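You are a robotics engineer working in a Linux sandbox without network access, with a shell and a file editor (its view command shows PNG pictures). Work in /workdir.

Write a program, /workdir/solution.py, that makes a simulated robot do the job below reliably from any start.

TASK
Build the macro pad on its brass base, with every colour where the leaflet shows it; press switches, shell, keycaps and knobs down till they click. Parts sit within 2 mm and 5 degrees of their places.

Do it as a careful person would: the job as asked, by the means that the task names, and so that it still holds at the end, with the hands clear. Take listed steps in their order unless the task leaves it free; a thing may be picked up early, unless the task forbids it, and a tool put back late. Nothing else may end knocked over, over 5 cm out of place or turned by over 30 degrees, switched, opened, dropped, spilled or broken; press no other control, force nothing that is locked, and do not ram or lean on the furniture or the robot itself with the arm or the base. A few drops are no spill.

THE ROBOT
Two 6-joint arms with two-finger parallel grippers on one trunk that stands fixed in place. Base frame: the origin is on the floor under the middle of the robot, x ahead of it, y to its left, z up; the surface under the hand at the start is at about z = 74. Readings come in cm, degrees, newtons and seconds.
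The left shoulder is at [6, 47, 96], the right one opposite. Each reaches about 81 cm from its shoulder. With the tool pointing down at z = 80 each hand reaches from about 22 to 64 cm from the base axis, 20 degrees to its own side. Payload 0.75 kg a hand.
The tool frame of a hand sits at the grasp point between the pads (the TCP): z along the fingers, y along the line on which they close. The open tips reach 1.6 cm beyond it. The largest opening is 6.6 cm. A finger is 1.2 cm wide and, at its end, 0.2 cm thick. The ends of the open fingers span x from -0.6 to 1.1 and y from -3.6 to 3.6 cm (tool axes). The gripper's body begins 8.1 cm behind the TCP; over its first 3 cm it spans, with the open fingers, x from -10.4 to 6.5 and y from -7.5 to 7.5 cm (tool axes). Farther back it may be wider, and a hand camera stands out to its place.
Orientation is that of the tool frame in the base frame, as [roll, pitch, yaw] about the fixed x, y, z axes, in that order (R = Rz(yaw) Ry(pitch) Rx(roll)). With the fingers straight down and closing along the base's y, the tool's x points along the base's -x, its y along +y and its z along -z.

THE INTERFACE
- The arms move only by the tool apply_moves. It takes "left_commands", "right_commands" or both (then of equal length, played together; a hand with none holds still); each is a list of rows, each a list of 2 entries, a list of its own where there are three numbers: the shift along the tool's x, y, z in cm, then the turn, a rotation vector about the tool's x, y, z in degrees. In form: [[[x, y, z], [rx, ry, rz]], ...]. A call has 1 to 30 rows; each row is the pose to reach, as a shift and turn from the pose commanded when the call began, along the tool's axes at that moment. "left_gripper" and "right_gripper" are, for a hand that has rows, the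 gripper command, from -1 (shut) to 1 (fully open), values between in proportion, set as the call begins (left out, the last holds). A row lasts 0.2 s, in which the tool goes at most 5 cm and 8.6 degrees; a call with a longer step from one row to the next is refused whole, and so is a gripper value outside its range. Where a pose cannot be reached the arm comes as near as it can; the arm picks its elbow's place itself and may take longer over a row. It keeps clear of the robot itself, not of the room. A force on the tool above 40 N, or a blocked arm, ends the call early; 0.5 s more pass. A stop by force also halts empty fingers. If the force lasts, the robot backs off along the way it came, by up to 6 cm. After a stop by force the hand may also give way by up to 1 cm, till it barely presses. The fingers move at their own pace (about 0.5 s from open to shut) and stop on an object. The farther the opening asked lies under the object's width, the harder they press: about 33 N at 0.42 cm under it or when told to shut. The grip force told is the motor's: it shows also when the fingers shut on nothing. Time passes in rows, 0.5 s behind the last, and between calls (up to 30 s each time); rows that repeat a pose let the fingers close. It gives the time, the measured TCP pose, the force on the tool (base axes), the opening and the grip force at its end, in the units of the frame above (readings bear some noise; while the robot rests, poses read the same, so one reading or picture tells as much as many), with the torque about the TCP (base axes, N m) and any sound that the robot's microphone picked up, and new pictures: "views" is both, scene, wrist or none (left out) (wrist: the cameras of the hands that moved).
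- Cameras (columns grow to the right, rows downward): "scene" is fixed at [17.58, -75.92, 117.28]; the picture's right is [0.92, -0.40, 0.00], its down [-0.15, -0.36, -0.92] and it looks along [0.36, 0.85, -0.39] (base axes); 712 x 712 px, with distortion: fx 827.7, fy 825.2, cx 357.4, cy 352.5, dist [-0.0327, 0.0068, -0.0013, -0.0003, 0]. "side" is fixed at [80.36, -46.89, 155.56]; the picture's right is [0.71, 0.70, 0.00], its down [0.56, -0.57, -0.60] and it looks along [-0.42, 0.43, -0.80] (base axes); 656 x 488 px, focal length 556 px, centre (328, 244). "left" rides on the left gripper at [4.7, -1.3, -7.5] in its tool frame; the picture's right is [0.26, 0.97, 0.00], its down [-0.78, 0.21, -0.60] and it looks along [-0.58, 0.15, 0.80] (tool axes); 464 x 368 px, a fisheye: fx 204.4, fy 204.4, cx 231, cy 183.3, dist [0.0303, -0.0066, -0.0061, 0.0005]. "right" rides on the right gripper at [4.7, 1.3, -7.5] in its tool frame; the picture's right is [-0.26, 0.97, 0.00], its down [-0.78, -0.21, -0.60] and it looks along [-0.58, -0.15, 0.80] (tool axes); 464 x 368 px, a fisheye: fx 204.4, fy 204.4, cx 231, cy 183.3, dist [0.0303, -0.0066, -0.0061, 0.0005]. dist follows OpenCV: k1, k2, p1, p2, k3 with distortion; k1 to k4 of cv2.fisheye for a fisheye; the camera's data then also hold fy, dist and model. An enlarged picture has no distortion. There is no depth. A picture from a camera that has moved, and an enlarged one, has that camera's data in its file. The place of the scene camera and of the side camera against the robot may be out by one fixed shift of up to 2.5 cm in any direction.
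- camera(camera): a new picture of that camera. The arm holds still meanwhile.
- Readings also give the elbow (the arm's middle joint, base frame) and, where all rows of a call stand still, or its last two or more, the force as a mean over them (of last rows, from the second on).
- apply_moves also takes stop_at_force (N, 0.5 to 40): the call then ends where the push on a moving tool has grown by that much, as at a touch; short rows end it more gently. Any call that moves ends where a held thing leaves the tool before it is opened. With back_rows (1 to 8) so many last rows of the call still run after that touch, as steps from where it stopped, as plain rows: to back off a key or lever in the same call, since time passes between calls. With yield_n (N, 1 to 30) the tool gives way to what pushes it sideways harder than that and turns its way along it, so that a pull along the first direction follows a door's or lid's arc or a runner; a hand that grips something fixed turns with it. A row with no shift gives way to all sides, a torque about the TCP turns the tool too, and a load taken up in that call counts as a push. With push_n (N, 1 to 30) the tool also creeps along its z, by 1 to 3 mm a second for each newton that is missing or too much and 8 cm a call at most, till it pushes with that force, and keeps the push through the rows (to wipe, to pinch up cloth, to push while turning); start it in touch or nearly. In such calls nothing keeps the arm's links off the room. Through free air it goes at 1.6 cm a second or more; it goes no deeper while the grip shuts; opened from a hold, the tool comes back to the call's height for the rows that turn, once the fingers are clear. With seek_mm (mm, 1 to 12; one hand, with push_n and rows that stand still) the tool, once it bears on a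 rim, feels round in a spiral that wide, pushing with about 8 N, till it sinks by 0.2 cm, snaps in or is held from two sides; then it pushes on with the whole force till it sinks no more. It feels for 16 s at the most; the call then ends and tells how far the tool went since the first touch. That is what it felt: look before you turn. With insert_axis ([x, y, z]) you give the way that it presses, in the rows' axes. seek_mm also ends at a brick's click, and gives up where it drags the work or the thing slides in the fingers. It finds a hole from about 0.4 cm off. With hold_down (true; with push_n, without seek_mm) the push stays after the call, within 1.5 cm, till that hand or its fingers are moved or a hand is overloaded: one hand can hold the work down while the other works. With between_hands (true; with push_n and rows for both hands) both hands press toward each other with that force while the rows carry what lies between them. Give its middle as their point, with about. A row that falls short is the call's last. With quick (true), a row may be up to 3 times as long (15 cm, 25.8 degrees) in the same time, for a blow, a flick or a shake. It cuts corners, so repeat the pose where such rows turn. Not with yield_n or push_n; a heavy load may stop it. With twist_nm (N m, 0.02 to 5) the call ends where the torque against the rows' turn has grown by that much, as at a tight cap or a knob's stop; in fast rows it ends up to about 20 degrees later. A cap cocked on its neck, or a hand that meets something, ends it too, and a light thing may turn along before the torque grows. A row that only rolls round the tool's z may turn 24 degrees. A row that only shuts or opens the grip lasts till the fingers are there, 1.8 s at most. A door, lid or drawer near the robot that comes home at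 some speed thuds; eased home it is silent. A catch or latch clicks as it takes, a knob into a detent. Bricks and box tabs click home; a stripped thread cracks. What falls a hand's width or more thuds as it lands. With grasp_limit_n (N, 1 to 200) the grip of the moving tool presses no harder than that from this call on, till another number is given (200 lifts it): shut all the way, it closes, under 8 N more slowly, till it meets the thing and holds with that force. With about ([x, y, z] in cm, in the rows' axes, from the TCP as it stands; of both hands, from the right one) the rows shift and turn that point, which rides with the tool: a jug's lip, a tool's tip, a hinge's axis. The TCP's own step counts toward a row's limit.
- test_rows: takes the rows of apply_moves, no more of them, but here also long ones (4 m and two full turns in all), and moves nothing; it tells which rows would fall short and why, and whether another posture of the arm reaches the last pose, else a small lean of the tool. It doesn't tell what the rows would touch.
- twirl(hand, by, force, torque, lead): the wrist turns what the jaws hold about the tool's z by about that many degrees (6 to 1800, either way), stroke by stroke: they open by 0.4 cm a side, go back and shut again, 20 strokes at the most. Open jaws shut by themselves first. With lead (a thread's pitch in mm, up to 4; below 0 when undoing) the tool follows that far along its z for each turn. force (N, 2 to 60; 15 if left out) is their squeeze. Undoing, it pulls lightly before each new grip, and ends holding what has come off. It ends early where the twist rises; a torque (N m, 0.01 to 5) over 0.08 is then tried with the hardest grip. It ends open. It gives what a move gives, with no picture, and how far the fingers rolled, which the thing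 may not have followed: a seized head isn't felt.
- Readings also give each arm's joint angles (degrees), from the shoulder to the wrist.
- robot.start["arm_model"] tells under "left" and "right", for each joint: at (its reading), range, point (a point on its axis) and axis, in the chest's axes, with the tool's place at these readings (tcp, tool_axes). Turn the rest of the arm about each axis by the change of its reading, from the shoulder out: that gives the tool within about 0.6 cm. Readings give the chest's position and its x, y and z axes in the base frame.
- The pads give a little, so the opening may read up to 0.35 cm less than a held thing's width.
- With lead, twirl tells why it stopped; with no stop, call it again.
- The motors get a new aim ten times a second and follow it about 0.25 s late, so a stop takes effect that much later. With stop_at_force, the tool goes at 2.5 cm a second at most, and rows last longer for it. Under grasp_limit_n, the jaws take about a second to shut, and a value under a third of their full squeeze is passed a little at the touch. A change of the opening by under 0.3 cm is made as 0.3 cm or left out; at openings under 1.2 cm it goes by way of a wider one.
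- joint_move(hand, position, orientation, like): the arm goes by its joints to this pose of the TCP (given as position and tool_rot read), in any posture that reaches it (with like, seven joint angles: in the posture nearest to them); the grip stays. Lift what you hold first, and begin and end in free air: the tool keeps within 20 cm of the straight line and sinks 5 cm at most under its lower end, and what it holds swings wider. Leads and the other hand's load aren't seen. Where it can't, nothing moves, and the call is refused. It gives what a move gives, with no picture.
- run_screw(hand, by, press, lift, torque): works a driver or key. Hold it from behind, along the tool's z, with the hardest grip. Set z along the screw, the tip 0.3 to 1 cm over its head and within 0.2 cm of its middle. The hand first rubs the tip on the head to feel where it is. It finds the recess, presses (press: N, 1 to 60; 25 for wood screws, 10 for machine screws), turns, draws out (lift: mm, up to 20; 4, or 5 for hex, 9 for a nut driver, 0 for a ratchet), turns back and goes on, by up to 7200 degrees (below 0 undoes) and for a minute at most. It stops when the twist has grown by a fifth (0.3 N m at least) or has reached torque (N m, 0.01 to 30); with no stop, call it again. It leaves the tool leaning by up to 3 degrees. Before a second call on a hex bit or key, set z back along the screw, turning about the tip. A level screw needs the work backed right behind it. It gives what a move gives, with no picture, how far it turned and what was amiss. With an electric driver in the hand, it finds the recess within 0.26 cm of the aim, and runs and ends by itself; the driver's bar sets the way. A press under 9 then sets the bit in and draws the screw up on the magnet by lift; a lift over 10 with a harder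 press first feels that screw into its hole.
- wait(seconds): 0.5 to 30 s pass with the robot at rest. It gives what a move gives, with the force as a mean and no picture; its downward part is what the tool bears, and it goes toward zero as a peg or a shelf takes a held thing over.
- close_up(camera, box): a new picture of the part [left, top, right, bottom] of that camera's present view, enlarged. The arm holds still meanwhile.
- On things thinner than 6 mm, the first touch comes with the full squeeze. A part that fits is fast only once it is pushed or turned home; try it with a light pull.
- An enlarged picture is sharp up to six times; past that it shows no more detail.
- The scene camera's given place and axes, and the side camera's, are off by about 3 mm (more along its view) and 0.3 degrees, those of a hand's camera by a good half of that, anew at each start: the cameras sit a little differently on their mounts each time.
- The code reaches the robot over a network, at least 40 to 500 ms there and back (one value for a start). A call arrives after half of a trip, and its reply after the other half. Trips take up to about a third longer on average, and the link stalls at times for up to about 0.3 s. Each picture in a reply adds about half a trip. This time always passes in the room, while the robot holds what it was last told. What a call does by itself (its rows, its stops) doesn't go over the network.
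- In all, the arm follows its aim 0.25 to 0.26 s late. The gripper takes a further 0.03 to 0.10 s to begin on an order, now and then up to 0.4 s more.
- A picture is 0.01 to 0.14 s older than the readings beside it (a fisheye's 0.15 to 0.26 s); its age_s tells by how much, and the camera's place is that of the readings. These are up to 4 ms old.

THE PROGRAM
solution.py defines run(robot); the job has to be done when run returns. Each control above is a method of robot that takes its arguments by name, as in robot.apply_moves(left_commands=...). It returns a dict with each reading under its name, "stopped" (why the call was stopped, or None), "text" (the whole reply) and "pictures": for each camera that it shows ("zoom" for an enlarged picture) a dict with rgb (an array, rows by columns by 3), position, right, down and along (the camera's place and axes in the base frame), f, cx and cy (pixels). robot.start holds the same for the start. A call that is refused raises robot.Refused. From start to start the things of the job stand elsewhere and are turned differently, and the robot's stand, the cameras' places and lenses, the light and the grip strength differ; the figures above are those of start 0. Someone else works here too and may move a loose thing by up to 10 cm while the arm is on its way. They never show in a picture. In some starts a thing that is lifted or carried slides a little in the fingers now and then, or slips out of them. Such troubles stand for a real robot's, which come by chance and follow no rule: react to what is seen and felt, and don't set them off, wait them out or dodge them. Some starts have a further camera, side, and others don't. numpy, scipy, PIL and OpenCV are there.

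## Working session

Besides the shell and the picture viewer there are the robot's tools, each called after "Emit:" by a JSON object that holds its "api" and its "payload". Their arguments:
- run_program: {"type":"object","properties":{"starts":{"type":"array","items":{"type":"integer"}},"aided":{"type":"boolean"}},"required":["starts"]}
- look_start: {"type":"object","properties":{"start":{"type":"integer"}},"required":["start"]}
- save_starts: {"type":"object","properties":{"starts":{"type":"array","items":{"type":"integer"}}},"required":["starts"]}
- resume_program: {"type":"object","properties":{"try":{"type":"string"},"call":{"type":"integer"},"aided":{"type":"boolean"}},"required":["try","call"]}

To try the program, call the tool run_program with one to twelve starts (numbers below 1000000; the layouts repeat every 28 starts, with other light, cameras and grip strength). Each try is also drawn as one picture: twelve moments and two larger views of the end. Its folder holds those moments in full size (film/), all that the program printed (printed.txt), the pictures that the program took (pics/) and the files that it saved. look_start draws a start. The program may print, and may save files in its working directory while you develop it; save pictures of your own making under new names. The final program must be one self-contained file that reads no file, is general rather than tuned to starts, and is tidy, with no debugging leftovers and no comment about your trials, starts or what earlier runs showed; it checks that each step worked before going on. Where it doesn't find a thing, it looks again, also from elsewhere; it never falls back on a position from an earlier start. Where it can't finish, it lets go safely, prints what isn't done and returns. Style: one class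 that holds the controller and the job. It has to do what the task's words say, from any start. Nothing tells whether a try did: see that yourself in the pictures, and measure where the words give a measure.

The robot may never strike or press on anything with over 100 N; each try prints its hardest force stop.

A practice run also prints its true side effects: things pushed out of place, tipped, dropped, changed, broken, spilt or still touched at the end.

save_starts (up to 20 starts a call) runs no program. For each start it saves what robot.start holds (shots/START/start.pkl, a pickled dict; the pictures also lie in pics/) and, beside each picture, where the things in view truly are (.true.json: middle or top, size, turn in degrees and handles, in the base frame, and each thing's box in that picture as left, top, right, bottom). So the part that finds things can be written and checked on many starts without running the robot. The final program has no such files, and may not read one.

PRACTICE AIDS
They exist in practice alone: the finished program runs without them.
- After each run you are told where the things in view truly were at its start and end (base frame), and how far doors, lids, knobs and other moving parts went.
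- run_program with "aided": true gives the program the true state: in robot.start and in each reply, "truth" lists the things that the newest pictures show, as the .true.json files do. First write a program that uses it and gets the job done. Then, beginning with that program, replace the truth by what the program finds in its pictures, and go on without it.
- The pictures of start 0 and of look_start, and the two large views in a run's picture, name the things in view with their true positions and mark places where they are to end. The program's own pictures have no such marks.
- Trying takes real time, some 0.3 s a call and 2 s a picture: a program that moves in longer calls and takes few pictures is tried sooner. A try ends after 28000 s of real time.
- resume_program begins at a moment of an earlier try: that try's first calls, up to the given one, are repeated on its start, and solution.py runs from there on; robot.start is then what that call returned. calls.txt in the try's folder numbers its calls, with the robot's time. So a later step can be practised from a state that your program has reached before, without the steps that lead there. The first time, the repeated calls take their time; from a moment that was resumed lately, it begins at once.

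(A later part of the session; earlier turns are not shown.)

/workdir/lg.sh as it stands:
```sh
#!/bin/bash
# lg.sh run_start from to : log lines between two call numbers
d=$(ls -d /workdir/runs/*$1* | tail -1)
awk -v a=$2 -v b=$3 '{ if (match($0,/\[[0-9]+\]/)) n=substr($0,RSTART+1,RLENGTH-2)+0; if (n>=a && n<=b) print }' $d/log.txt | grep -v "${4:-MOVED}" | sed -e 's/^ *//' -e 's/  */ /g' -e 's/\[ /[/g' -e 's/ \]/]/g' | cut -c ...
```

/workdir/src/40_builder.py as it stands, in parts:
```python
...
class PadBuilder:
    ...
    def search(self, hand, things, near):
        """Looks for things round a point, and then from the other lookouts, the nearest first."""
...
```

Emit:
{"api": "run_program", "payload": {"starts": [169,175,182,192,177,186,170,187,194,195,180,191], "aided": true}}

```text
start 169: the program ran to its end; ended at 1114 s after 742 calls; force stops 0; side effects: none; picture: runs/034_start169/film.png
truly, at the start (base frame, cm): green pad board middle [56.6, 17.2, 76.5], turned -91.0 degrees; silver pad plate middle [63.1, 26.5, 75.4], turned -90.0 degrees; cream pad shell middle [43.3, 26.4, 76.1], turned 10.0 degrees; teal pad switch middle [56.5, -30.7, 75.8], turned -90.0 degrees; orange pad switch middle [56.5, -18.1, 75.8], turned -90.0 degrees; purple pad switch middle [56.5, -34.9, 75.8], turned -90.0 degrees; pink pad switch middle [56.5, -22.3, 75.8], turned -90.0 degrees; white pad switch middle [56.5, -26.5, 75.8], turned -90.0 degrees; red pad keycap middle [51.5, -22.1, 75.0], turned -90.0 degrees; yellow pad keycap middle [51.5, -35.3, 75.0], turned -90.0 degrees; green pad keycap middle [51.5, -26.5, 75.0], turned -90.0 degrees; blue pad keycap middle [51.5, -17.7, 75.0], turned -90.0 degrees; grey pad keycap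 middle [51.5, -30.9, 75.0], turned -90.0 degrees; gold pad knob middle [46.5, -30.0, 75.1], turned -90.0 degrees; silver pad knob middle [46.5, -23.0, 75.1], turned -90.0 degrees; black key parts tray middle [51.5, -26.5, 74.7], turned -90.0 degrees
truly, at the end (base frame, cm): green pad board middle [48.2, -0.5, 76.7], turned -93.0 degrees; silver pad plate middle [48.2, -0.5, 76.0], turned -93.0 degrees; cream pad shell middle [43.5, 26.7, 76.1], turned 9.0 degrees; teal pad switch middle [48.6, 5.9, 76.3], turned -93.0 degrees; orange pad switch middle [48.5, 4.0, 76.3], turned -93.0 degrees; purple pad switch middle [48.4, 2.1, 76.3], turned -93.0 degrees; pink pad switch middle [48.3, 0.2, 76.3], turned -93.0 degrees; white pad switch middle [56.3, -26.4, 75.8], turned -89.0 degrees; red pad keycap middle [51.4, -22.3, 75.0], turned -89.0 degrees; yellow pad keycap middle [51.5, -35.4, 75.0], turned -89.0 degrees; green pad keycap middle [51.4, -26.6, 75.0], turned -89.0 degrees; blue pad keycap middle [51.3, -17.8, 75.0], turned -89.0 degrees; grey pad keycap middle [51.4, -31.0, 75.0], turned -89.0 degrees; gold pad knob middle [46.4, -30.2, 75.1], turned -89.0 degrees; silver pad knob middle [46.3, -23.2, 75.1], turned -89.0 degrees; black key parts tray middle [51.4, -26.6, 74.7], turned -89.0 degrees
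Try 1: the orange switch doesn't lie in its place.
Try 1: the white switch doesn't sit in the fingers as it should.
Try 2: the white switch doesn't sit in the fingers as it should.
Try 3: the white switch doesn't sit in the fingers as it should.
Try 4: the white switch doesn't sit in the fingers as it should.
Try 5: the white switch doesn't sit in the fingers as it should.
Try 6: the white switch doesn't sit in the fingers as it should.
Not done: fitting the white switch, fitting the cream shell, fitting the red keycap, fitting the yellow keycap, fitting the green keycap, fitting the blue keycap, fitting the grey keycap, fitting the gold knob, fitting the silver knob.

start 175: the program ran to its end; ended at 1804 s after 944 calls; force stops 0; side effects: none; picture: runs/034_start175/film.png
truly, at the start (base frame, cm): green pad board middle [55.6, 41.6, 76.4], turned -86.0 degrees; silver pad plate middle [63.1, 36.5, 75.4], turned -90.0 degrees; cream pad shell middle [46.5, 30.8, 76.0], turned 97.0 degrees; teal pad switch middle [55.5, -22.4, 75.8], turned -94.0 degrees; orange pad switch middle [56.3, -9.8, 75.8], turned -94.0 degrees; purple pad switch middle [55.2, -26.6, 75.8], turned -94.0 degrees; pink pad switch middle [56.0, -14.0, 75.8], turned -94.0 degrees; white pad switch middle [55.8, -18.2, 75.8], turned -94.0 degrees; red pad keycap middle [51.1, -13.5, 75.0], turned -94.0 degrees; yellow pad keycap middle [50.2, -26.7, 75.0], turned -94.0 degrees; green pad keycap middle [50.8, -17.9, 75.0], turned -94.0 degrees; blue pad keycap middle [51.3, -9.1, 75.0], turned -94.0 degrees; grey pad keycap middle [50.5, -22.3, 75.0], turned -94.0 degrees; gold pad knob middle [45.6, -21.1, 75.1], turned -94.0 degrees; silver pad knob middle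 [46.0, -14.1, 75.1], turned -94.0 degrees; black key parts tray middle [50.8, -17.9, 74.7], turned -94.0 degrees
truly, at the end (base frame, cm): green pad board middle [48.6, 10.0, 76.7], turned -90.0 degrees; silver pad plate middle [48.6, 10.0, 76.0], turned -90.0 degrees; cream pad shell middle [48.6, 10.0, 75.9], turned -90.0 degrees; teal pad switch middle [48.5, 16.4, 76.3], turned -90.0 degrees; orange pad switch middle [48.5, 14.5, 76.3], turned -90.0 degrees; purple pad switch middle [48.5, 12.6, 76.3], turned -90.0 degrees; pink pad switch middle [48.6, 10.6, 76.3], turned -89.0 degrees; white pad switch middle [48.6, 8.7, 76.3], turned -90.0 degrees; red pad keycap middle [48.5, 16.4, 77.3], turned -90.0 degrees; yellow pad keycap middle [48.5, 14.5, 77.3], turned -90.0 degrees; green pad keycap middle [48.5, 12.6, 77.3], turned -90.0 degrees; blue pad keycap middle [48.6, 10.6, 77.3], turned -89.0 degrees; grey pad keycap middle [48.6, 8.7, 77.3], turned -90.0 degrees; gold pad knob middle [48.6, 6.1, 77.6], turned -91.0 degrees; silver pad knob middle [48.6, 3.3, 77.6], turned -91.0 degrees; black case parts tray middle [55.0, 36.5, 74.7], turned -90.0 degrees
Try 1: the purple switch doesn't lie in its place.
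Try 1: the brass base isn't where it was.
The macro pad is built.

start 182: the program ran to its end; ended at 1579 s after 979 calls; force stops 0; side effects: none; picture: runs/034_start182/film.png
truly, at the start (base frame, cm): green pad board middle [60.0, 26.5, 76.4], turned -90.0 degrees; silver pad plate middle [68.1, 26.5, 75.4], turned -90.0 degrees; cream pad shell middle [51.9, 26.5, 76.0], turned -90.0 degrees; teal pad switch middle [60.3, -32.1, 75.8], turned -92.0 degrees; orange pad switch middle [60.6, -19.5, 75.8], turned -92.0 degrees; purple pad switch middle [60.1, -36.3, 75.8], turned -92.0 degrees; pink pad switch middle [60.5, -23.7, 75.8], turned -92.0 degrees; white pad switch middle [60.4, -27.9, 75.8], turned -92.0 degrees; red pad keycap middle [55.5, -23.4, 75.0], turned -92.0 degrees; yellow pad keycap middle [55.1, -36.6, 75.0], turned -92.0 degrees; green pad keycap middle [55.4, -27.8, 75.0], turned -92.0 degrees; blue pad keycap middle [55.6, -19.0, 75.0], turned -92.0 degrees; grey pad keycap middle [55.2, -32.2, 75.0], turned -92.0 degrees; gold pad knob middle [50.3, -31.1, 75.1], turned -92.0 degrees; silver pad knob middle [50.5, -24.1, 75.1], turned -92.0 degrees; black key parts tray middle [55.4, -27.8, 74.7], turned -92.0 degrees
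truly, at the end (base frame, cm): green pad board middle [53.2, -0.5, 76.7], turned -93.0 degrees; silver pad plate middle [53.2, -0.5, 76.0], turned -93.0 degrees; cream pad shell middle [53.2, -0.5, 75.9], turned -93.0 degrees; teal pad switch middle [53.5, 5.9, 76.3], turned -93.0 degrees; orange pad switch middle [53.4, 4.0, 76.3], turned -93.0 degrees; purple pad switch middle [53.3, 2.1, 76.3], turned -93.0 degrees; pink pad switch middle [53.2, 0.2, 76.3], turned -93.0 degrees; white pad switch middle [53.1, -1.7, 76.3], turned -93.0 degrees; red pad keycap middle [53.5, 5.9, 77.3], turned -93.0 degrees; yellow pad keycap middle [53.4, 4.0, 77.3], turned -93.0 degrees; green pad keycap middle [53.3, 2.1, 77.3], turned -93.0 degrees; blue pad keycap middle [53.2, 0.2, 77.3], turned -94.0 degrees; grey pad keycap middle [53.1, -1.7, 77.3], turned -91.0 degrees; gold pad knob middle [53.0, -4.4, 77.6], turned -94.0 degrees; silver pad knob middle [52.9, -7.2, 77.6], turned -95.0 degrees; black key parts tray middle [55.2, -28.1, 74.7], turned -92.0 degrees
Try 1: the silver plate doesn't lie in its place.
Try 2: the silver plate doesn't slide into its place.
The macro pad is built.

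start 192: the program ran to its end; ended at 1597 s after 848 calls; force stops 0; side effects: none; picture: runs/034_start192/film.png
truly, at the start (base frame, cm): green pad board middle [50.4, 45.8, 76.6], turned -179.0 degrees; silver pad plate middle [63.1, 36.5, 75.4], turned -90.0 degrees; cream pad shell middle [44.5, 32.8, 76.2], turned -92.0 degrees; teal pad switch middle [55.8, -21.9, 75.8], turned -91.0 degrees; orange pad switch middle [56.1, -9.3, 75.8], turned -91.0 degrees; purple pad switch middle [55.7, -26.1, 75.8], turned -91.0 degrees; pink pad switch middle [56.0, -13.5, 75.8], turned -91.0 degrees; white pad switch middle [55.9, -17.7, 75.8], turned -91.0 degrees; red pad keycap middle [51.0, -13.2, 75.0], turned -91.0 degrees; yellow pad keycap middle [50.7, -26.4, 75.0], turned -91.0 degrees; green pad keycap middle [50.9, -17.6, 75.0], turned -91.0 degrees; blue pad keycap middle [51.1, -8.8, 75.0], turned -91.0 degrees; grey pad keycap middle [50.8, -22.0, 75.0], turned -91.0 degrees; gold pad knob middle [45.8, -20.9, 75.1], turned -91.0 degrees; silver pad knob middle [46.0, -13.9, 75.1], turned -91.0 degrees; brass pad base middle [49.0, 10.0, 75.1], turned -90.0 degrees
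truly, at the end (base frame, cm): green pad board middle [29.0, -1.5, 76.7], turned -91.0 degrees; silver pad plate middle [29.6, 0.2, 77.2], turned -89.0 degrees; cream pad shell middle [45.3, 33.1, 76.1], turned -97.0 degrees; teal pad switch middle [55.8, -21.9, 75.8], turned -91.0 degrees; orange pad switch middle [56.1, -9.3, 75.8], turned -91.0 degrees; purple pad switch middle [55.7, -26.1, 75.8], turned -91.0 degrees; pink pad switch middle [56.0, -13.5, 75.8], turned -91.0 degrees; white pad switch middle [55.9, -17.7, 75.8], turned -91.0 degrees; red pad keycap middle [51.0, -13.2, 75.0], turned -91.0 degrees; yellow pad keycap middle [50.7, -26.4, 75.0], turned -91.0 degrees; green pad keycap middle [50.9, -17.6, 75.0], turned -91.0 degrees; blue pad keycap middle [51.1, -8.8, 75.0], turned -91.0 degrees; grey pad keycap middle [50.8, -22.0, 75.0], turned -91.0 degrees; gold pad knob middle [45.8, -20.9, 75.1], turned -91.0 degrees; silver pad knob middle [46.0, -13.9, 75.1], turned -91.0 degrees; black case parts tray middle [53.7, 36.6, 74.7], turned -91.0 degrees
Try 1: stopped in row 13 (left hand): the held thing left the tool; the commanded pose is now the measured one.
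Try 2: the silver plate doesn't lie in its place.
Try 3: the brass base isn't where it was.
Try 4: the brass base is nowhere to be seen.
Try 5: the brass base is nowhere to be seen.
Try 6: the brass base is nowhere to be seen.
Try 1: the grip on the black case tray missed.
Try 2: the fingers don't get round the black case tray.
Try 3: the fingers don't get round the black case tray.
Try 4: the fingers don't get round the black case tray.
Try 5: the grip on the black case tray missed.
Try 6: the grip on the black case tray missed.
Try 1: the brass base is nowhere to be seen.
Try 2: the brass base is nowhere to be seen.
Try 3: the brass base is nowhere to be seen.
Try 4: the brass base is nowhere to be seen.
Try 5: the brass base is nowhere to be seen.
Try 6: the brass base is nowhere to be seen.
Not done: fitting the silver plate, fitting the teal switch, fitting the orange switch, fitting the purple switch, fitting the pink switch, fitting the white switch, fitting the cream shell, fitting the red keycap, fitting the yellow keycap, fitting the green keycap, fitting the blue keycap, fitting the grey keycap, fitting the gold knob, fitting the silver knob, putting the black case tray back, putting the brass base back.

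start 177: the program ran to its end; ended at 1492 s after 734 calls; force stops 0; side effects: none; picture: runs/034_start177/film.png
truly, at the start (base frame, cm): green pad board middle [55.0, 41.5, 76.4], turned -90.0 degrees; silver pad plate middle [63.1, 41.5, 75.4], turned -90.0 degrees; cream pad shell middle [45.2, 41.8, 76.1], turned -101.0 degrees; teal pad switch middle [56.5, -15.7, 75.8], turned -90.0 degrees; orange pad switch middle [56.5, -3.1, 75.8], turned -90.0 degrees; purple pad switch middle [56.5, -19.9, 75.8], turned -90.0 degrees; pink pad switch middle [56.5, -7.3, 75.8], turned -90.0 degrees; white pad switch middle [56.5, -11.5, 75.8], turned -90.0 degrees; red pad keycap middle [51.5, -7.1, 75.0], turned -90.0 degrees; yellow pad keycap middle [51.5, -20.3, 75.0], turned -90.0 degrees; green pad keycap middle [51.5, -11.5, 75.0], turned -90.0 degrees; blue pad keycap middle [51.5, -2.7, 75.0], turned -90.0 degrees; grey pad keycap middle [51.5, -15.9, 75.0], turned -90.0 degrees; gold pad knob middle [46.5, -15.0, 75.1], turned -90.0 degrees; silver pad knob middle [46.5, -8.0, 75.1], turned -90.0 degrees; black key parts tray middle [51.5, -11.5, 74.7], turned -90.0 degrees
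truly, at the end (base frame, cm): green pad board middle [63.2, 41.5, 76.4], turned -90.0 degrees; silver pad plate middle [63.2, 41.4, 75.6], turned -90.0 degrees; cream pad shell middle [45.2, 41.8, 76.1], turned -101.0 degrees; teal pad switch middle [56.5, -15.7, 75.8], turned -90.0 degrees; orange pad switch middle [56.5, -3.1, 75.8], turned -90.0 degrees; purple pad switch middle [56.5, -19.9, 75.8], turned -90.0 degrees; pink pad switch middle [56.5, -7.3, 75.8], turned -90.0 degrees; white pad switch middle [56.5, -11.5, 75.8], turned -90.0 degrees; red pad keycap middle [51.5, -7.1, 75.0], turned -90.0 degrees; yellow pad keycap middle [51.5, -20.3, 75.0], turned -90.0 degrees; green pad keycap middle [51.5, -11.5, 75.0], turned -90.0 degrees; blue pad keycap middle [51.5, -2.7, 75.0], turned -90.0 degrees; grey pad keycap middle [51.5, -15.9, 75.0], turned -90.0 degrees; gold pad knob middle [46.5, -15.0, 75.1], turned -90.0 degrees; silver pad knob middle [46.5, -8.0, 75.1], turned -90.0 degrees; teal t-shirt middle [37.9, -58.6, 78.6], its own corners (two of the hem, then the upper outer ends) [[47.7, -62.9, 74.2], [44.5, -61.0, 74.1], [47.5, -54.6, 77.0], [47.5, -56.1, 74.4]], the middle of its top edge [32.0, -56.5, 81.9], 12% lying open
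Try 1: the silver plate doesn't slide into its place.
Try 2: the brass base isn't where it was.
Try 3: the brass base is nowhere to be seen.
Try 4: the brass base is nowhere to be seen.
Try 5: the brass base is nowhere to be seen.
Try 6: the brass base is nowhere to be seen.
Try 1: the brass base is nowhere to be seen.
Try 2: the brass base is nowhere to be seen.
Try 3: the brass base is nowhere to be seen.
Try 4: the brass base is nowhere to be seen.
Try 5: the brass base is nowhere to be seen.
Try 6: the brass base is nowhere to be seen.
Not done: fitting the silver plate, fitting the teal switch, fitting the orange switch, fitting the purple switch, fitting the pink switch, fitting the white switch, fitting the cream shell, fitting the red keycap, fitting the yellow keycap, fitting the green keycap, fitting the blue keycap, fitting the grey keycap, fitting the gold knob, fitting the silver knob, putting the brass base back.

start 186: the program ran to its end; ended at 863 s after 590 calls; force stops 0; side effects: none; picture: runs/034_start186/film.png
truly, at the start (base frame, cm): green pad board middle [55.0, 31.5, 76.4], turned -90.0 degrees; silver pad plate middle [63.1, 31.5, 75.4], turned -90.0 degrees; cream pad shell middle [42.4, 27.8, 76.2], turned -51.0 degrees; teal pad switch middle [56.0, -27.2, 75.8], turned -90.0 degrees; orange pad switch middle [56.0, -14.6, 75.8], turned -90.0 degrees; purple pad switch middle [56.0, -31.4, 75.8], turned -90.0 degrees; pink pad switch middle [56.0, -18.8, 75.8], turned -90.0 degrees; white pad switch middle [56.0, -23.0, 75.8], turned -90.0 degrees; red pad keycap middle [51.0, -18.6, 75.0], turned -90.0 degrees; yellow pad keycap middle [51.0, -31.8, 75.0], turned -90.0 degrees; green pad keycap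 middle [51.0, -23.0, 75.0], turned -90.0 degrees; blue pad keycap middle [51.0, -14.2, 75.0], turned -90.0 degrees; grey pad keycap middle [51.0, -27.4, 75.0], turned -90.0 degrees; gold pad knob middle [46.0, -26.5, 75.1], turned -90.0 degrees; silver pad knob middle [46.0, -19.5, 75.1], turned -90.0 degrees; black key parts tray middle [51.0, -23.0, 74.7], turned -90.0 degrees
truly, at the end (base frame, cm): green pad board middle [48.7, 4.5, 76.7], turned -95.0 degrees; silver pad plate middle [48.7, 4.5, 76.0], turned -95.0 degrees; cream pad shell middle [42.2, 27.8, 76.2], turned -52.0 degrees; teal pad switch middle [49.3, 10.9, 76.3], turned -95.0 degrees; orange pad switch middle [49.1, 9.0, 76.3], turned -95.0 degrees; purple pad switch middle [56.0, -31.2, 75.8], turned -88.0 degrees; pink pad switch middle [55.7, -18.6, 75.8], turned -88.0 degrees; white pad switch middle [55.8, -22.8, 75.8], turned -88.0 degrees; red pad keycap middle [50.8, -18.6, 75.0], turned -88.0 degrees; yellow pad keycap middle [51.1, -31.8, 75.0], turned -88.0 degrees; green pad keycap middle [50.9, -23.0, 75.0], turned -88.0 degrees; blue pad keycap middle [50.6, -14.1, 75.0], turned -88.0 degrees; grey pad keycap middle [51.0, -27.4, 75.0], turned -88.0 degrees; gold pad knob middle [45.9, -26.6, 75.1], turned -88.0 degrees; silver pad knob middle [45.7, -19.6, 75.1], turned -88.0 degrees; black key parts tray middle [50.8, -23.0, 74.7], turned -88.0 degrees
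Try 1: the teal switch doesn't lie in its place.
Try 1: the purple switch isn't where it was.
Try 2: the purple switch isn't where it was.
Try 3: the purple switch isn't where it was.
Try 4: the purple switch isn't where it was.
Try 5: the purple switch isn't where it was.
Try 6: the purple switch isn't where it was.
Not done: fitting the purple switch, fitting the pink switch, fitting the white switch, fitting the cream shell, fitting the red keycap, fitting the yellow keycap, fitting the green keycap, fitting the blue keycap, fitting the grey keycap, fitting the gold knob, fitting the silver knob.

start 170: the program ran to its end; ended at 1483 s after 968 calls; force stops 0; side effects: none; picture: runs/034_start170/film.png
truly, at the start (base frame, cm): green pad board middle [56.0, 26.2, 76.5], turned -86.0 degrees; silver pad plate middle [63.1, 36.5, 75.4], turned -90.0 degrees; cream pad shell middle [42.5, 36.9, 76.2], turned -66.0 degrees; teal pad switch middle [55.4, -21.0, 75.8], turned -94.0 degrees; orange pad switch middle [56.3, -8.5, 75.8], turned -94.0 degrees; purple pad switch middle [55.1, -25.2, 75.8], turned -94.0 degrees; pink pad switch middle [56.0, -12.6, 75.8], turned -94.0 degrees; white pad switch middle [55.7, -16.8, 75.8], turned -94.0 degrees; red pad keycap middle [51.0, -12.1, 75.0], turned -94.0 degrees; yellow pad keycap middle [50.1, -25.3, 75.0], turned -94.0 degrees; green pad keycap middle [50.7, -16.5, 75.0], turned -94.0 degrees; blue pad keycap middle [51.3, -7.7, 75.0], turned -94.0 degrees; grey pad keycap middle [50.4, -20.9, 75.0], turned -94.0 degrees; gold pad knob middle [45.5, -19.6, 75.1], turned -94.0 degrees; silver pad knob middle [46.0, -12.6, 75.1], turned -94.0 degrees; brass pad base middle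 [49.0, 10.0, 75.1], turned -90.0 degrees
truly, at the end (base frame, cm): green pad board middle [48.6, 9.3, 76.7], turned -93.0 degrees; silver pad plate middle [48.6, 9.3, 76.0], turned -93.0 degrees; cream pad shell middle [48.6, 9.3, 75.9], turned -93.0 degrees; teal pad switch middle [48.9, 15.7, 76.3], turned -93.0 degrees; orange pad switch middle [48.8, 13.8, 76.3], turned -93.0 degrees; purple pad switch middle [48.7, 11.9, 76.3], turned -93.0 degrees; pink pad switch middle [48.6, 10.0, 76.3], turned -93.0 degrees; white pad switch middle [48.5, 8.1, 76.3], turned -93.0 degrees; red pad keycap middle [48.9, 15.7, 77.3], turned -93.0 degrees; yellow pad keycap middle [48.8, 13.8, 77.3], turned -93.0 degrees; green pad keycap middle [48.7, 11.9, 77.3], turned -93.0 degrees; blue pad keycap middle [48.6, 10.0, 77.3], turned -92.0 degrees; grey pad keycap middle [48.5, 8.1, 77.3], turned -93.0 degrees; gold pad knob middle [48.4, 5.4, 77.6], turned -99.0 degrees; silver pad knob middle [48.2, 2.6, 77.6], turned -97.0 degrees; black case parts tray middle [55.3, 36.2, 74.7], turned -89.0 degrees
The macro pad is built.

start 187: the program ran to its end; ended at 1643 s after 1069 calls; force stops 0; side effects: none; picture: runs/034_start187/film.png
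truly, at the start (base frame, cm): green pad board middle [59.5, 27.9, 76.4], turned -90.0 degrees; silver pad plate middle [67.6, 27.8, 75.4], turned -90.0 degrees; cream pad shell middle [47.9, 27.3, 76.2], turned -105.0 degrees; teal pad switch middle [61.5, -30.7, 75.8], turned -90.0 degrees; orange pad switch middle [61.5, -18.1, 75.8], turned -90.0 degrees; purple pad switch middle [61.5, -34.9, 75.8], turned -90.0 degrees; pink pad switch middle [61.5, -22.3, 75.8], turned -90.0 degrees; white pad switch middle [61.5, -26.5, 75.8], turned -90.0 degrees; red pad keycap middle [56.5, -22.1, 75.0], turned -90.0 degrees; yellow pad keycap middle [56.5, -35.3, 75.0], turned -90.0 degrees; green pad keycap middle [56.5, -26.5, 75.0], turned -90.0 degrees; blue pad keycap middle [56.5, -17.7, 75.0], turned -90.0 degrees; grey pad keycap middle [56.5, -30.9, 75.0], turned -90.0 degrees; gold pad knob middle [51.5, -30.0, 75.1], turned -90.0 degrees; silver pad knob middle [51.5, -23.0, 75.1], turned -90.0 degrees; black key parts tray middle [56.5, -26.5, 74.7], turned -90.0 degrees
truly, at the end (base frame, cm): green pad board middle [53.4, -0.5, 76.7], turned -94.0 degrees; silver pad plate middle [53.4, -0.5, 76.0], turned -94.0 degrees; cream pad shell middle [53.4, -0.4, 75.9], turned -95.0 degrees; teal pad switch middle [53.9, 5.9, 76.3], turned -94.0 degrees; orange pad switch middle [53.8, 4.0, 76.3], turned -95.0 degrees; purple pad switch middle [53.6, 2.1, 76.3], turned -94.0 degrees; pink pad switch middle [53.5, 0.2, 76.3], turned -94.0 degrees; white pad switch middle [53.3, -1.7, 76.3], turned -94.0 degrees; red pad keycap middle [53.9, 5.9, 77.3], turned -94.0 degrees; yellow pad keycap middle [53.8, 4.0, 77.3], turned -95.0 degrees; green pad keycap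 middle [53.6, 2.1, 77.3], turned -95.0 degrees; blue pad keycap middle [53.5, 0.2, 77.3], turned -95.0 degrees; grey pad keycap middle [53.3, -1.7, 77.3], turned -95.0 degrees; gold pad knob middle [53.1, -4.3, 77.6], turned -95.0 degrees; silver pad knob middle [52.9, -7.1, 77.6], turned -95.0 degrees; black key parts tray middle [56.4, -26.7, 74.7], turned -91.0 degrees
Try 1: the green board doesn't slide into its place.
Try 2: the green board doesn't slide into its place.
The macro pad is built.

start 194: the program ran to its end; ended at 1595 s after 845 calls; force stops 0; side effects: none; picture: runs/034_start194/film.png
truly, at the start (base frame, cm): green pad board middle [57.2, 26.2, 76.4], turned 87.0 degrees; silver pad plate middle [63.1, 21.5, 75.4], turned -90.0 degrees; cream pad shell middle [46.9, 21.5, 76.0], turned -90.0 degrees; teal pad switch middle [56.0, -37.4, 75.8], turned -92.0 degrees; orange pad switch middle [56.3, -24.8, 75.8], turned -92.0 degrees; purple pad switch middle [55.9, -41.6, 75.8], turned -92.0 degrees; pink pad switch middle [56.2, -29.0, 75.8], turned -92.0 degrees; white pad switch middle [56.1, -33.2, 75.8], turned -92.0 degrees; red pad keycap middle [51.2, -28.7, 75.0], turned -92.0 degrees; yellow pad keycap middle [50.9, -41.9, 75.0], turned -92.0 degrees; green pad keycap middle [51.1, -33.1, 75.0], turned -92.0 degrees; blue pad keycap middle [51.4, -24.3, 75.0], turned -92.0 degrees; grey pad keycap middle [51.0, -37.5, 75.0], turned -92.0 degrees; gold pad knob middle [46.0, -36.4, 75.1], turned -92.0 degrees; silver pad knob middle [46.2, -29.4, 75.1], turned -92.0 degrees; brass pad base middle [49.0, -5.0, 75.1], turned -90.0 degrees
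truly, at the end (base frame, cm): green pad board middle [29.0, -1.9, 76.7], turned -93.0 degrees; silver pad plate middle [29.2, -1.8, 76.4], turned -91.0 degrees; cream pad shell middle [47.4, 21.5, 76.0], turned -89.0 degrees; teal pad switch middle [56.0, -37.4, 75.8], turned -92.0 degrees; orange pad switch middle [56.3, -24.8, 75.8], turned -92.0 degrees; purple pad switch middle [55.9, -41.6, 75.8], turned -92.0 degrees; pink pad switch middle [56.2, -29.0, 75.8], turned -92.0 degrees; white pad switch middle [56.1, -33.2, 75.8], turned -92.0 degrees; red pad keycap middle [51.2, -28.7, 75.0], turned -92.0 degrees; yellow pad keycap middle [50.9, -41.9, 75.0], turned -92.0 degrees; green pad keycap middle [51.1, -33.1, 75.0], turned -92.0 degrees; blue pad keycap middle [51.4, -24.3, 75.0], turned -92.0 degrees; grey pad keycap middle [51.0, -37.5, 75.0], turned -92.0 degrees; gold pad knob middle [46.0, -36.4, 75.1], turned -92.0 degrees; silver pad knob middle [46.2, -29.4, 75.1], turned -92.0 degrees; black key parts tray middle [51.1, -33.1, 74.7], turned -92.0 degrees
Try 1: the green board doesn't slide into its place.
Try 2: the green board doesn't slide into its place.
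Try 1: the silver plate doesn't slide into its place.
Try 2: the silver plate doesn't slide into its place.
Try 3: the silver plate doesn't slide into its place.
Try 4: the silver plate doesn't slide into its place.
Try 5: the silver plate doesn't slide into its place.
Try 6: the silver plate doesn't lie in its place.
Try 1: the brass base isn't where it was.
Try 2: the brass base is nowhere to be seen.
Try 3: the brass base is nowhere to be seen.
Try 4: the brass base is nowhere to be seen.
Try 5: the brass base is nowhere to be seen.
Try 6: the brass base is nowhere to be seen.
Not done: fitting the silver plate, fitting the teal switch, fitting the orange switch, fitting the purple switch, fitting the pink switch, fitting the white switch, fitting the cream shell, fitting the red keycap, fitting the yellow keycap, fitting the green keycap, fitting the blue keycap, fitting the grey keycap, fitting the gold knob, fitting the silver knob, putting the brass base back.

start 195: the program ran to its end; ended at 1597 s after 1016 calls; force stops 0; side effects: none; picture: runs/034_start195/film.png
truly, at the start (base frame, cm): green pad board middle [60.0, 31.5, 76.4], turned -90.0 degrees; silver pad plate middle [68.1, 31.5, 75.4], turned -90.0 degrees; cream pad shell middle [47.9, 31.0, 76.2], turned 122.0 degrees; teal pad switch middle [61.6, -26.0, 75.8], turned -89.0 degrees; orange pad switch middle [61.3, -13.4, 75.8], turned -89.0 degrees; purple pad switch middle [61.7, -30.2, 75.8], turned -89.0 degrees; pink pad switch middle [61.4, -17.6, 75.8], turned -89.0 degrees; white pad switch middle [61.5, -21.8, 75.8], turned -89.0 degrees; red pad keycap middle [56.4, -17.5, 75.0], turned -89.0 degrees; yellow pad keycap middle [56.7, -30.7, 75.0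], turned -89.0 degrees; green pad keycap middle [56.5, -21.9, 75.0], turned -89.0 degrees; blue pad keycap middle [56.3, -13.1, 75.0], turned -89.0 degrees; grey pad keycap middle [56.6, -26.3, 75.0], turned -89.0 degrees; gold pad knob middle [51.6, -25.5, 75.1], turned -89.0 degrees; silver pad knob middle [51.4, -18.5, 75.1], turned -89.0 degrees; black key parts tray middle [56.5, -21.9, 74.7], turned -89.0 degrees
truly, at the end (base frame, cm): green pad board middle [53.7, 4.4, 76.7], turned -92.0 degrees; silver pad plate middle [53.7, 4.4, 76.0], turned -92.0 degrees; cream pad shell middle [53.8, 4.4, 75.9], turned -92.0 degrees; teal pad switch middle [53.9, 10.8, 76.3], turned -92.0 degrees; orange pad switch middle [53.9, 8.9, 76.3], turned -92.0 degrees; purple pad switch middle [53.8, 7.0, 76.3], turned -92.0 degrees; pink pad switch middle [53.8, 5.1, 76.3], turned -92.0 degrees; white pad switch middle [53.7, 3.2, 76.3], turned -92.0 degrees; red pad keycap middle [53.9, 10.8, 77.3], turned -92.0 degrees; yellow pad keycap middle [53.9, 8.9, 77.3], turned -92.0 degrees; green pad keycap middle [53.8, 7.0, 77.3], turned -92.0 degrees; blue pad keycap middle [53.8, 5.1, 77.3], turned -92.0 degrees; grey pad keycap middle [53.7, 3.2, 77.3], turned -92.0 degrees; gold pad knob middle [53.6, 0.5, 77.6], turned -90.0 degrees; silver pad knob middle [53.5, -2.3, 77.6], turned -91.0 degrees; black key parts tray middle [56.1, -22.2, 74.7], turned -87.0 degrees
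Try 1: the silver plate doesn't lie in its place.
The macro pad is built.

start 180: the program ran to its end; ended at 1855 s after 1083 calls; force stops 0; side effects: none; picture: runs/034_start180/film.png
truly, at the start (base frame, cm): green pad board middle [55.0, 41.5, 76.4], turned -90.0 degrees; silver pad plate middle [63.1, 41.5, 75.4], turned -90.0 degrees; cream pad shell middle [46.8, 39.2, 76.0], turned 91.0 degrees; teal pad switch middle [56.5, -15.7, 75.8], turned -90.0 degrees; orange pad switch middle [56.5, -3.1, 75.8], turned -90.0 degrees; purple pad switch middle [56.5, -19.9, 75.8], turned -90.0 degrees; pink pad switch middle [56.5, -7.3, 75.8], turned -90.0 degrees; white pad switch middle [56.5, -11.5, 75.8], turned -90.0 degrees; red pad keycap middle [51.5, -7.1, 75.0], turned -90.0 degrees; yellow pad keycap middle [51.5, -20.3, 75.0], turned -90.0 degrees; green pad keycap middle [51.5, -11.5, 75.0], turned -90.0 degrees; blue pad keycap middle [51.5, -2.7, 75.0], turned -90.0 degrees; grey pad keycap middle [51.5, -15.9, 75.0], turned -90.0 degrees; gold pad knob middle [46.5, -15.0, 75.1], turned -90.0 degrees; silver pad knob middle [46.5, -8.0, 75.1], turned -90.0 degrees; black key parts tray middle [51.5, -11.5, 74.7], turned -90.0 degrees
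truly, at the end (base frame, cm): green pad board middle [48.1, 14.2, 76.7], turned -91.0 degrees; silver pad plate middle [48.1, 14.2, 76.0], turned -91.0 degrees; cream pad shell middle [48.1, 14.3, 75.9], turned -91.0 degrees; teal pad switch middle [48.2, 20.6, 76.3], turned -91.0 degrees; orange pad switch middle [48.2, 18.7, 76.3], turned -91.0 degrees; purple pad switch middle [48.1, 16.8, 76.3], turned -91.0 degrees; pink pad switch middle [48.1, 14.9, 76.3], turned -91.0 degrees; white pad switch middle [48.1, 13.0, 76.3], turned -91.0 degrees; red pad keycap middle [48.2, 20.6, 77.3], turned -91.0 degrees; yellow pad keycap middle [48.2, 18.7, 77.3], turned -91.0 degrees; green pad keycap middle [48.1, 16.8, 77.3], turned -91.0 degrees; blue pad keycap middle [48.1, 14.9, 77.3], turned -91.0 degrees; grey pad keycap middle [48.1, 13.0, 77.3], turned -90.0 degrees; gold pad knob middle [48.0, 10.3, 77.6], turned -88.0 degrees; silver pad knob middle [48.0, 7.5, 77.6], turned -88.0 degrees; teal t-shirt middle [37.9, -58.6, 78.6], its own corners (two of the hem, then the upper outer ends) [[47.7, -62.9, 74.2], [44.5, -61.0, 74.1], [47.5, -54.6, 77.0], [47.5, -56.1, 74.4]], the middle of its top edge [32.0, -56.5, 81.9], 12% lying open
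Try 1: the silver plate doesn't slide into its place.
Try 2: the silver plate doesn't slide into its place.
Try 1: the teal switch doesn't lie in its place.
Try 1: the green keycap doesn't lie in its place.
The macro pad is built.

start 191: the program ran to its end; ended at 1721 s after 1070 calls; force stops 0; side effects: none; picture: runs/034_start191/film.png
truly, at the start (base frame, cm): green pad board middle [55.0, 36.5, 76.4], turned -90.0 degrees; silver pad plate middle [63.1, 36.5, 75.4], turned -90.0 degrees; cream pad shell middle [45.7, 31.2, 76.0], turned 92.0 degrees; teal pad switch middle [56.5, -20.7, 75.8], turned -90.0 degrees; orange pad switch middle [56.5, -8.1, 75.8], turned -90.0 degrees; purple pad switch middle [56.5, -24.9, 75.8], turned -90.0 degrees; pink pad switch middle [56.5, -12.3, 75.8], turned -90.0 degrees; white pad switch middle [56.5, -16.5, 75.8], turned -90.0 degrees; red pad keycap middle [51.5, -12.1, 75.0], turned -90.0 degrees; yellow pad keycap middle [51.5, -25.3, 75.0], turned -90.0 degrees; green pad keycap middle [51.5, -16.5, 75.0], turned -90.0 degrees; blue pad keycap middle [51.5, -7.7, 75.0], turned -90.0 degrees; grey pad keycap middle [51.5, -20.9, 75.0], turned -90.0 degrees; gold pad knob middle [46.5, -20.0, 75.1], turned -90.0 degrees; silver pad knob middle [46.5, -13.0, 75.1], turned -90.0 degrees; black key parts tray middle [51.5, -16.5, 74.7], turned -90.0 degrees
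truly, at the end (base frame, cm): green pad board middle [49.2, 9.4, 76.7], turned -97.0 degrees; silver pad plate middle [49.2, 9.4, 76.0], turned -97.0 degrees; cream pad shell middle [49.2, 9.4, 75.9], turned -96.0 degrees; teal pad switch middle [50.0, 15.8, 76.3], turned -98.0 degrees; orange pad switch middle [49.8, 13.9, 76.3], turned -97.0 degrees; purple pad switch middle [49.5, 12.0, 76.3], turned -97.0 degrees; pink pad switch middle [49.3, 10.1, 76.3], turned -97.0 degrees; white pad switch middle [49.1, 8.2, 76.3], turned -97.0 degrees; red pad keycap middle [50.0, 15.8, 77.3], turned -97.0 degrees; yellow pad keycap middle [49.8, 13.9, 77.3], turned -96.0 degrees; green pad keycap middle [49.5, 12.0, 77.3], turned -97.0 degrees; blue pad keycap middle [49.3, 10.1, 77.3], turned -97.0 degrees; grey pad keycap middle [49.1, 8.2, 77.3], turned -97.0 degrees; gold pad knob middle [48.8, 5.5, 77.6], turned -98.0 degrees; silver pad knob middle [48.4, 2.8, 77.6], turned -98.0 degrees; black case parts tray middle [55.7, 36.5, 74.7], turned -89.0 degrees
Try 1: the silver plate doesn't lie in its place.
Try 1: the teal switch doesn't slide into its place.
Try 2: the teal switch doesn't slide into its place.
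The macro pad is built.
```

```bash
cd /workdir; cat tmp/r3.py; for s in 194; do grep -n "assemble\|TROUBLE" runs/034_start$s/log.txt | head -24 | cut -c1-110; done
```

```text
exec(open('/workdir/dev/rf.py').read())
def tr(t,top): return frame((*t['centre'][:2],t['foot_top_z'][1]-top),(0,0,t['yaw']))
kind=sys.argv[1]
for run in sys.argv[2:]:
  for run in sorted(glob.glob(f'/workdir/runs/{run}*')):
    F=sorted(glob.glob(run+'/f???.pkl')); L=[pickle.load(open(f,'rb')) for f in F]; rows=[]
    for i,d in enumerate(L[:-1]):
        if d['ctx']=='measure_grip' and L[i+1]['ctx']=='measure' and L[i+1]['name']=='brass base' and d['found'].ok and L[i+1]['found'].ok and kind in d['name']:
            pad=L[i+1]; tp=tr(d['true'],THINGS[d['name']].top); tb=frame((*pad['true']['centre'][:2],74),(0,0,pad['true']['yaw']))
            e=(inv(pad['found'].pose)@d['found'].pose)[:3,3]-(inv(tb)@tp)[:3,3]; rows.append(e)
            if np.abs(e).max()>.4: print('  ',F[i][-7:-4],d['name'],e)
    if rows: print(run[-3:],len(rows),np.median(rows,0),np.std(rows,0))
46:== assemble green board: call 38 t 38
47:[38] > assemble green board
89:    [119] TROUBLE in insert: the green board doesn't slide into its place
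91:== assemble green board: call 122 t 198
92:[122] > assemble green board
109:    [150] TROUBLE in insert: the green board doesn't slide into its place
115:== assemble green board: call 165 t 282
116:[165] > assemble green board
151:== assemble silver plate: call 215 t 354
152:[215] > assemble silver plate
202:    [292] TROUBLE in insert: the silver plate doesn't slide into its place
204:== assemble silver plate: call 295 t 488
205:[295] > assemble silver plate
222:    [324] TROUBLE in insert: the silver plate doesn't slide into its place
228:== assemble silver plate: call 337 t 566
229:[337] > assemble silver plate
261:    [396] TROUBLE in insert: the silver plate doesn't slide into its place
263:== assemble silver plate: call 399 t 672
264:[399] > assemble silver plate
281:    [431] TROUBLE in insert: the silver plate doesn't slide into its place
287:== assemble silver plate: call 445 t 756
288:[445] > assemble silver plate
320:    [495] TROUBLE in insert: the silver plate doesn't slide into its place
322:== assemble silver plate: call 498 t 846
```

```bash
cd /workdir && ./lg.sh 034_start194 70 122 | cut -c1-150; echo ...; ./lg.sh 034_start194 255 295 | cut -c1-150
```

```text
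[72] lower 4 (np.float64(3.3000000000000003), 0.2) [0.07 -0.16 3.22 -0.24 -0.37 -0.02] [-5.4 2.2 -0.4] 5.4
[74] v30 measure green board [57.37 26.1 75.36 1.18 -1.03 86.68] d [-0.06 -0.03 -0.01 -0.06 0.05 -0.1] 0.76 e438 0.1s 
err [0.24 -0.11 0.47 -0.44] tilt 1.5/2 hand [0.07 0.17 0.06 -3.41 -0.78 0.13]
[81] lower 7 (0, 0.08) [-0.07 -0.01 -0.38 0.15 0.46 0.06] [-3. 1.5 0.2] 5.4
grip 4.09 [-3.2 1.7 0.2]
[85] v31 measure_grip green board [57.12 26.23 77.78 1.64 -0.4 86.35] d [-0.07 0. 0.03 0.15 -0.07 -0.21] 0.75 e425 0.2s 
[85] > insert left green board
[91] v32 measure_grip green board [33.15 -1.94 77.36 0.41 0.6 -92.87] d [0. -0. -0.01 -0.01 0.21 0.02] 0.77 e439 0.2s 
[93] v33 measure brass base [29.12 -1.89 74.28 -0.24 0.37 -93.48] d [0.32 -0.01 0.28 -0.24 0.37 -0.81] 0.70 e187 0.2s 
[93] v34 measure brass base [29.13 -1.89 74.29 -0.19 0.35 -93.49] d [0. -0. 0.01 0.05 -0.02 -0.01] 0.70 e186 0.6s 
err [-0.15 0.01 0. 0.39] tilt 0.0/0 hand [-0.24 0.22 -0.18 -2.98 -0.75 0.98]
[97] lower 3 (1.7000000000000002, 0.15) [-0. 0.12 1.69 0.28 -0. 0.11] [-2. 3.9 0.] 4.09
[99] v35 measure_grip green board [28.85 -1.77 77.18 0.31 0.02 -92.5] d [-0. 0. 0. 0.03 0.02 0.01] 0.78 e447 0.2s 
[101] v36 measure brass base [28.84 -1.9 74.07 -0.19 -0.31 -92.9] d [-0.01 -0.01 0.07 -0.18 -0.31 -0.28] 0.61 e124 0.1s 
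err [-0.15 0.01 0. 0.3] tilt 0.0/0 hand [-0.22 0.22 -0.24 -3.19 -0.51 1.1]
[108] lower 7 (0.9, 0.04) [-0.01 -0.07 0.83 0.23 0.23 0.22] [-1. 1. -0.2] 4.09
[112] lower 4 (0.0, 0.2, 0.5) [0.02 -0.06 0.36 0.31 0.21 -0.18] [-1.2 3.8 11.5] 4.09
[112] > stir left
[115] lower 2 (0.0, 0.2, 0.5) [0.03 -0.07 0.35 0.32 0.32 0.02] [-0.5 2.1 13.] 4.09
[115] > stir left
[118] lower 2 (0.0, 0.2, 0.5) [0.04 -0.08 0.35 0.43 0.41 0.02] [-2.5 5.8 17.8] 4.09
[118] > stir left
[119] TROUBLE in insert: the green board doesn't slide into its place
[119] > recover
== assemble green board: call 122 t 198
[122] > assemble green board
[122] > insert left green board
...
[257] v67 measure_grip silver plate [55.39 22.19 77.75 0.27 0.31 -88.32] d [-0.04 -0.02 0.05 -0.11 0.1 -0.12] 0.79 e551 0.2s 
[257] > insert left silver plate
[262] v68 measure_grip silver plate [33.43 -1.97 78.88 0.44 0.4 -92.45] d [-0. -0. -0. 0.03 0.15 0.] 0.77 e518 0.1s 
[264] v69 measure brass base [28.74 -1.82 73.96 0.17 1.66 -92.44] d [-0.13 0.11 -0.04 0.17 1.64 0.08] 0.68 e390 0.2s 
[264] v70 measure brass base [28.69 -1.78 73.87 0.16 3.04 -92.44] d [-0.05 0.03 -0.1 -0. 1.38 0.] 0.67 e325 0.6s 
err [-0.12 -0.02 0. 0.46] tilt 0.0/0 hand [-0.2 0.19 0.14 -2.61 -1.55 0.97]
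[269] lower 4 (3.1, 0.15) [-0.02 0.02 2.88 0.14 -0.08 0.04] [0.1 -0.8 0.7] 4.09
[271] v71 measure_grip silver plate [28.86 -1.89 78.54 0.15 0.02 -92.48] d [0. -0. -0. 0.02 0.07 0.02] 0.76 e521 0.1s 
[273] v72 measure brass base [28.93 -1.92 73.99 -0.02 -0.11 -92.74] d [0.05 -0.01 -0.01 -0.02 -0.14 -0.2] 0.60 e130 0.3s 
err [-0.12 -0.02 0. 0.45] tilt 0.0/0 hand [-0.23 0.19 0.15 -2.71 -1.49 1.11]
[281] lower 8 (2.3000000000000003, 0.04) [-0.04 -0.07 2.17 0.05 0.02 0.01] [-1.4 1.3 -0.4] 4.09
[285] lower 4 (0.0, 0.2, 0.5) [-0.02 -0.06 0.72 0.36 0.21 0.1] [-3.5 5.6 9.8] 4.09
[285] > stir left
[288] lower 2 (0.0, 0.2, 0.5) [-0.01 -0.07 0.71 0.56 0.19 -0.] [-1.4 0.4 14.8] 4.09
[288] > stir left
[291] lower 2 (0.0, 0.2, 0.5) [-0.01 -0.09 0.71 0.46 0.2 -0.] [-3.9 7.2 17.2] 4.09
[291] > stir left
[292] TROUBLE in insert: the silver plate doesn't slide into its place
[292] > recover
== assemble silver plate: call 295 t 488
[295] > assemble silver plate
[295] > insert left silver plate
```

```bash
cd /workdir && cat tmp/j.py; python3 tmp/j.py 034_start194 0 74 82 2>&1 | cut -c1-170; python3 - <<'E'
import glob,re,numpy as np,collections
Z=collections.defaultdict(list)
for f in sorted(glob.glob('/workdir/runs/03[34]*/log.txt')):
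    cur=None
    for l in open(f):
        m=re.search(r'> seize (\w+) \w+ (\w+)',l)
        if m: cur=m.group(2)
        m=re.search(r'lower \d+ \(0, 0.08\) \[([^\]]*)\]',l)
        if m: Z[cur].append([float(x) for x in m.group(1).split()])
for k,v in Z.items():
    v=np.array(v); print(k,len(v),'z pct',np.percentile(v[:,2],[0,5,25,50,75,95,100]).round(2),'xy95',np.percentile(np.hypot(v[:,0],v[:,1]),95).round(2))
E
```

```text
exec(open('/workdir/dev/rf.py').read())
run=sorted(glob.glob(f'/workdir/runs/*{sys.argv[1]}*'))[-1]; h=int(sys.argv[2]); a,b=map(int,sys.argv[3:5])
st=pickle.load(open(sorted(glob.glob(run+'/state_*'))[0],'rb')); ch=st['hands'][h].chain
LAG=np.array([-0.06,-1.15,-0.3,0,0,0]); J=pickle.load(open(run+'/joints.pkl','rb'))
for k in range(1,len(J)-1):
    n=J[k][0]
    if a<=n<=b:
        q0,_,_,_=J[k-1][2][h]; q,f,T,C0=J[k][2][h]; C=J[k+1][2][h][3]; aim0=backward(ch,C0,q); aim=backward(ch,C,q)
        print(n,'p',T[:3,3],'dq',q-q0,'daim',aim-aim0,'slack',aim-q-LAG,f.round())
75 p [57.34 24.76 78.27] dq [-0.08  1.26  0.36 -0.02 -1.31  0.06] daim [-0.01  2.    0.    0.05 -1.01 -0.  ] slack [-0.    0.93 -0.63 -0.    0.37 -0.06] [-3.  1.  1.]
76 p [57.35 24.76 77.31] dq [-0.02  1.28 -0.6   0.05 -0.28 -0.08] daim [-0.    0.93 -0.   -0.03 -0.97  0.09] slack [ 0.02  0.58 -0.03 -0.08 -0.32  0.11] [-2.  1.  0.]
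77 p [57.33 24.76 76.94] dq [ 0.07  0.39 -0.02 -0.2  -0.28  0.27] daim [ 0.    0.44 -0.   -0.    0.05  0.01] slack [-0.05  0.63 -0.01  0.12  0.   -0.15] [ 1. -0.  0.]
78 p [57.32 24.85 76.79] dq [-0.09  0.1   0.1   0.03 -0.13 -0.18] daim [ 0.01  0.3  -0.   -0.02 -0.2   0.04] slack [ 0.04  0.83 -0.11  0.07 -0.07  0.08] [ 0. -0.  1.]
79 p [57.18 24.85 76.28] dq [ 0.03  0.63 -0.23  0.1   0.1   0.03] daim [ 0.01  0.3  -0.    0.02 -0.26  0.01] slack [ 0.02  0.5   0.12 -0.02 -0.42  0.06] [-3.  1.  2.]
80 p [57.33 24.86 76.26] dq [-0.05 -0.02  0.07 -0.08 -0.47 -0.12] daim [ 0.   -0.2   0.    0.01 -0.02  0.03] slack [0.08 0.32 0.05 0.07 0.03 0.22] [2. 0. 1.]
81 p [57.22 24.77 76.07] dq [ 0.1   0.02  0.35  0.09 -0.38  0.29] daim [ 0.02 -0.02  0.   -0.   -0.09  0.02] slack [ 0.    0.28 -0.3  -0.02  0.33 -0.05] [-3.  2.  0.]
82 p [57.23 24.77 76.07] dq [-0.    0.02 -0.05  0.    0.02 -0.01] daim [0. 0. 0. 0. 0. 0.] slack [ 0.    0.26 -0.26 -0.02  0.3  -0.05] [-3.  2.  0.]
base 40 z pct [-0.34 -0.23 -0.11 -0.04  0.01  0.05  0.06] xy95 0.09
board 28 z pct [-0.39 -0.34 -0.1  -0.04  0.04  0.07  0.08] xy95 0.08
case 38 z pct [-0.15 -0.12 -0.05  0.    0.03  0.91  1.34] xy95 0.27
plate 31 z pct [-0.62 -0.49 -0.15 -0.05  0.02  0.06  0.16] xy95 0.08
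switch 97 z pct [-0.68 -0.2  -0.1  -0.02  0.04  0.08  0.18] xy95 0.08
key 30 z pct [-0.19 -0.15 -0.08 -0.    0.04  0.08  0.13] xy95 0.07
shell 14 z pct [-0.09 -0.08 -0.04 -0.    0.03  0.07  0.08] xy95 0.07
keycap 67 z pct [-0.29 -0.2  -0.08  0.    0.04  0.07  0.08] xy95 0.07
knob 26 z pct [-0.17 -0.16 -0.06 -0.01 -0.    0.06  0.06] xy95 0.08
```

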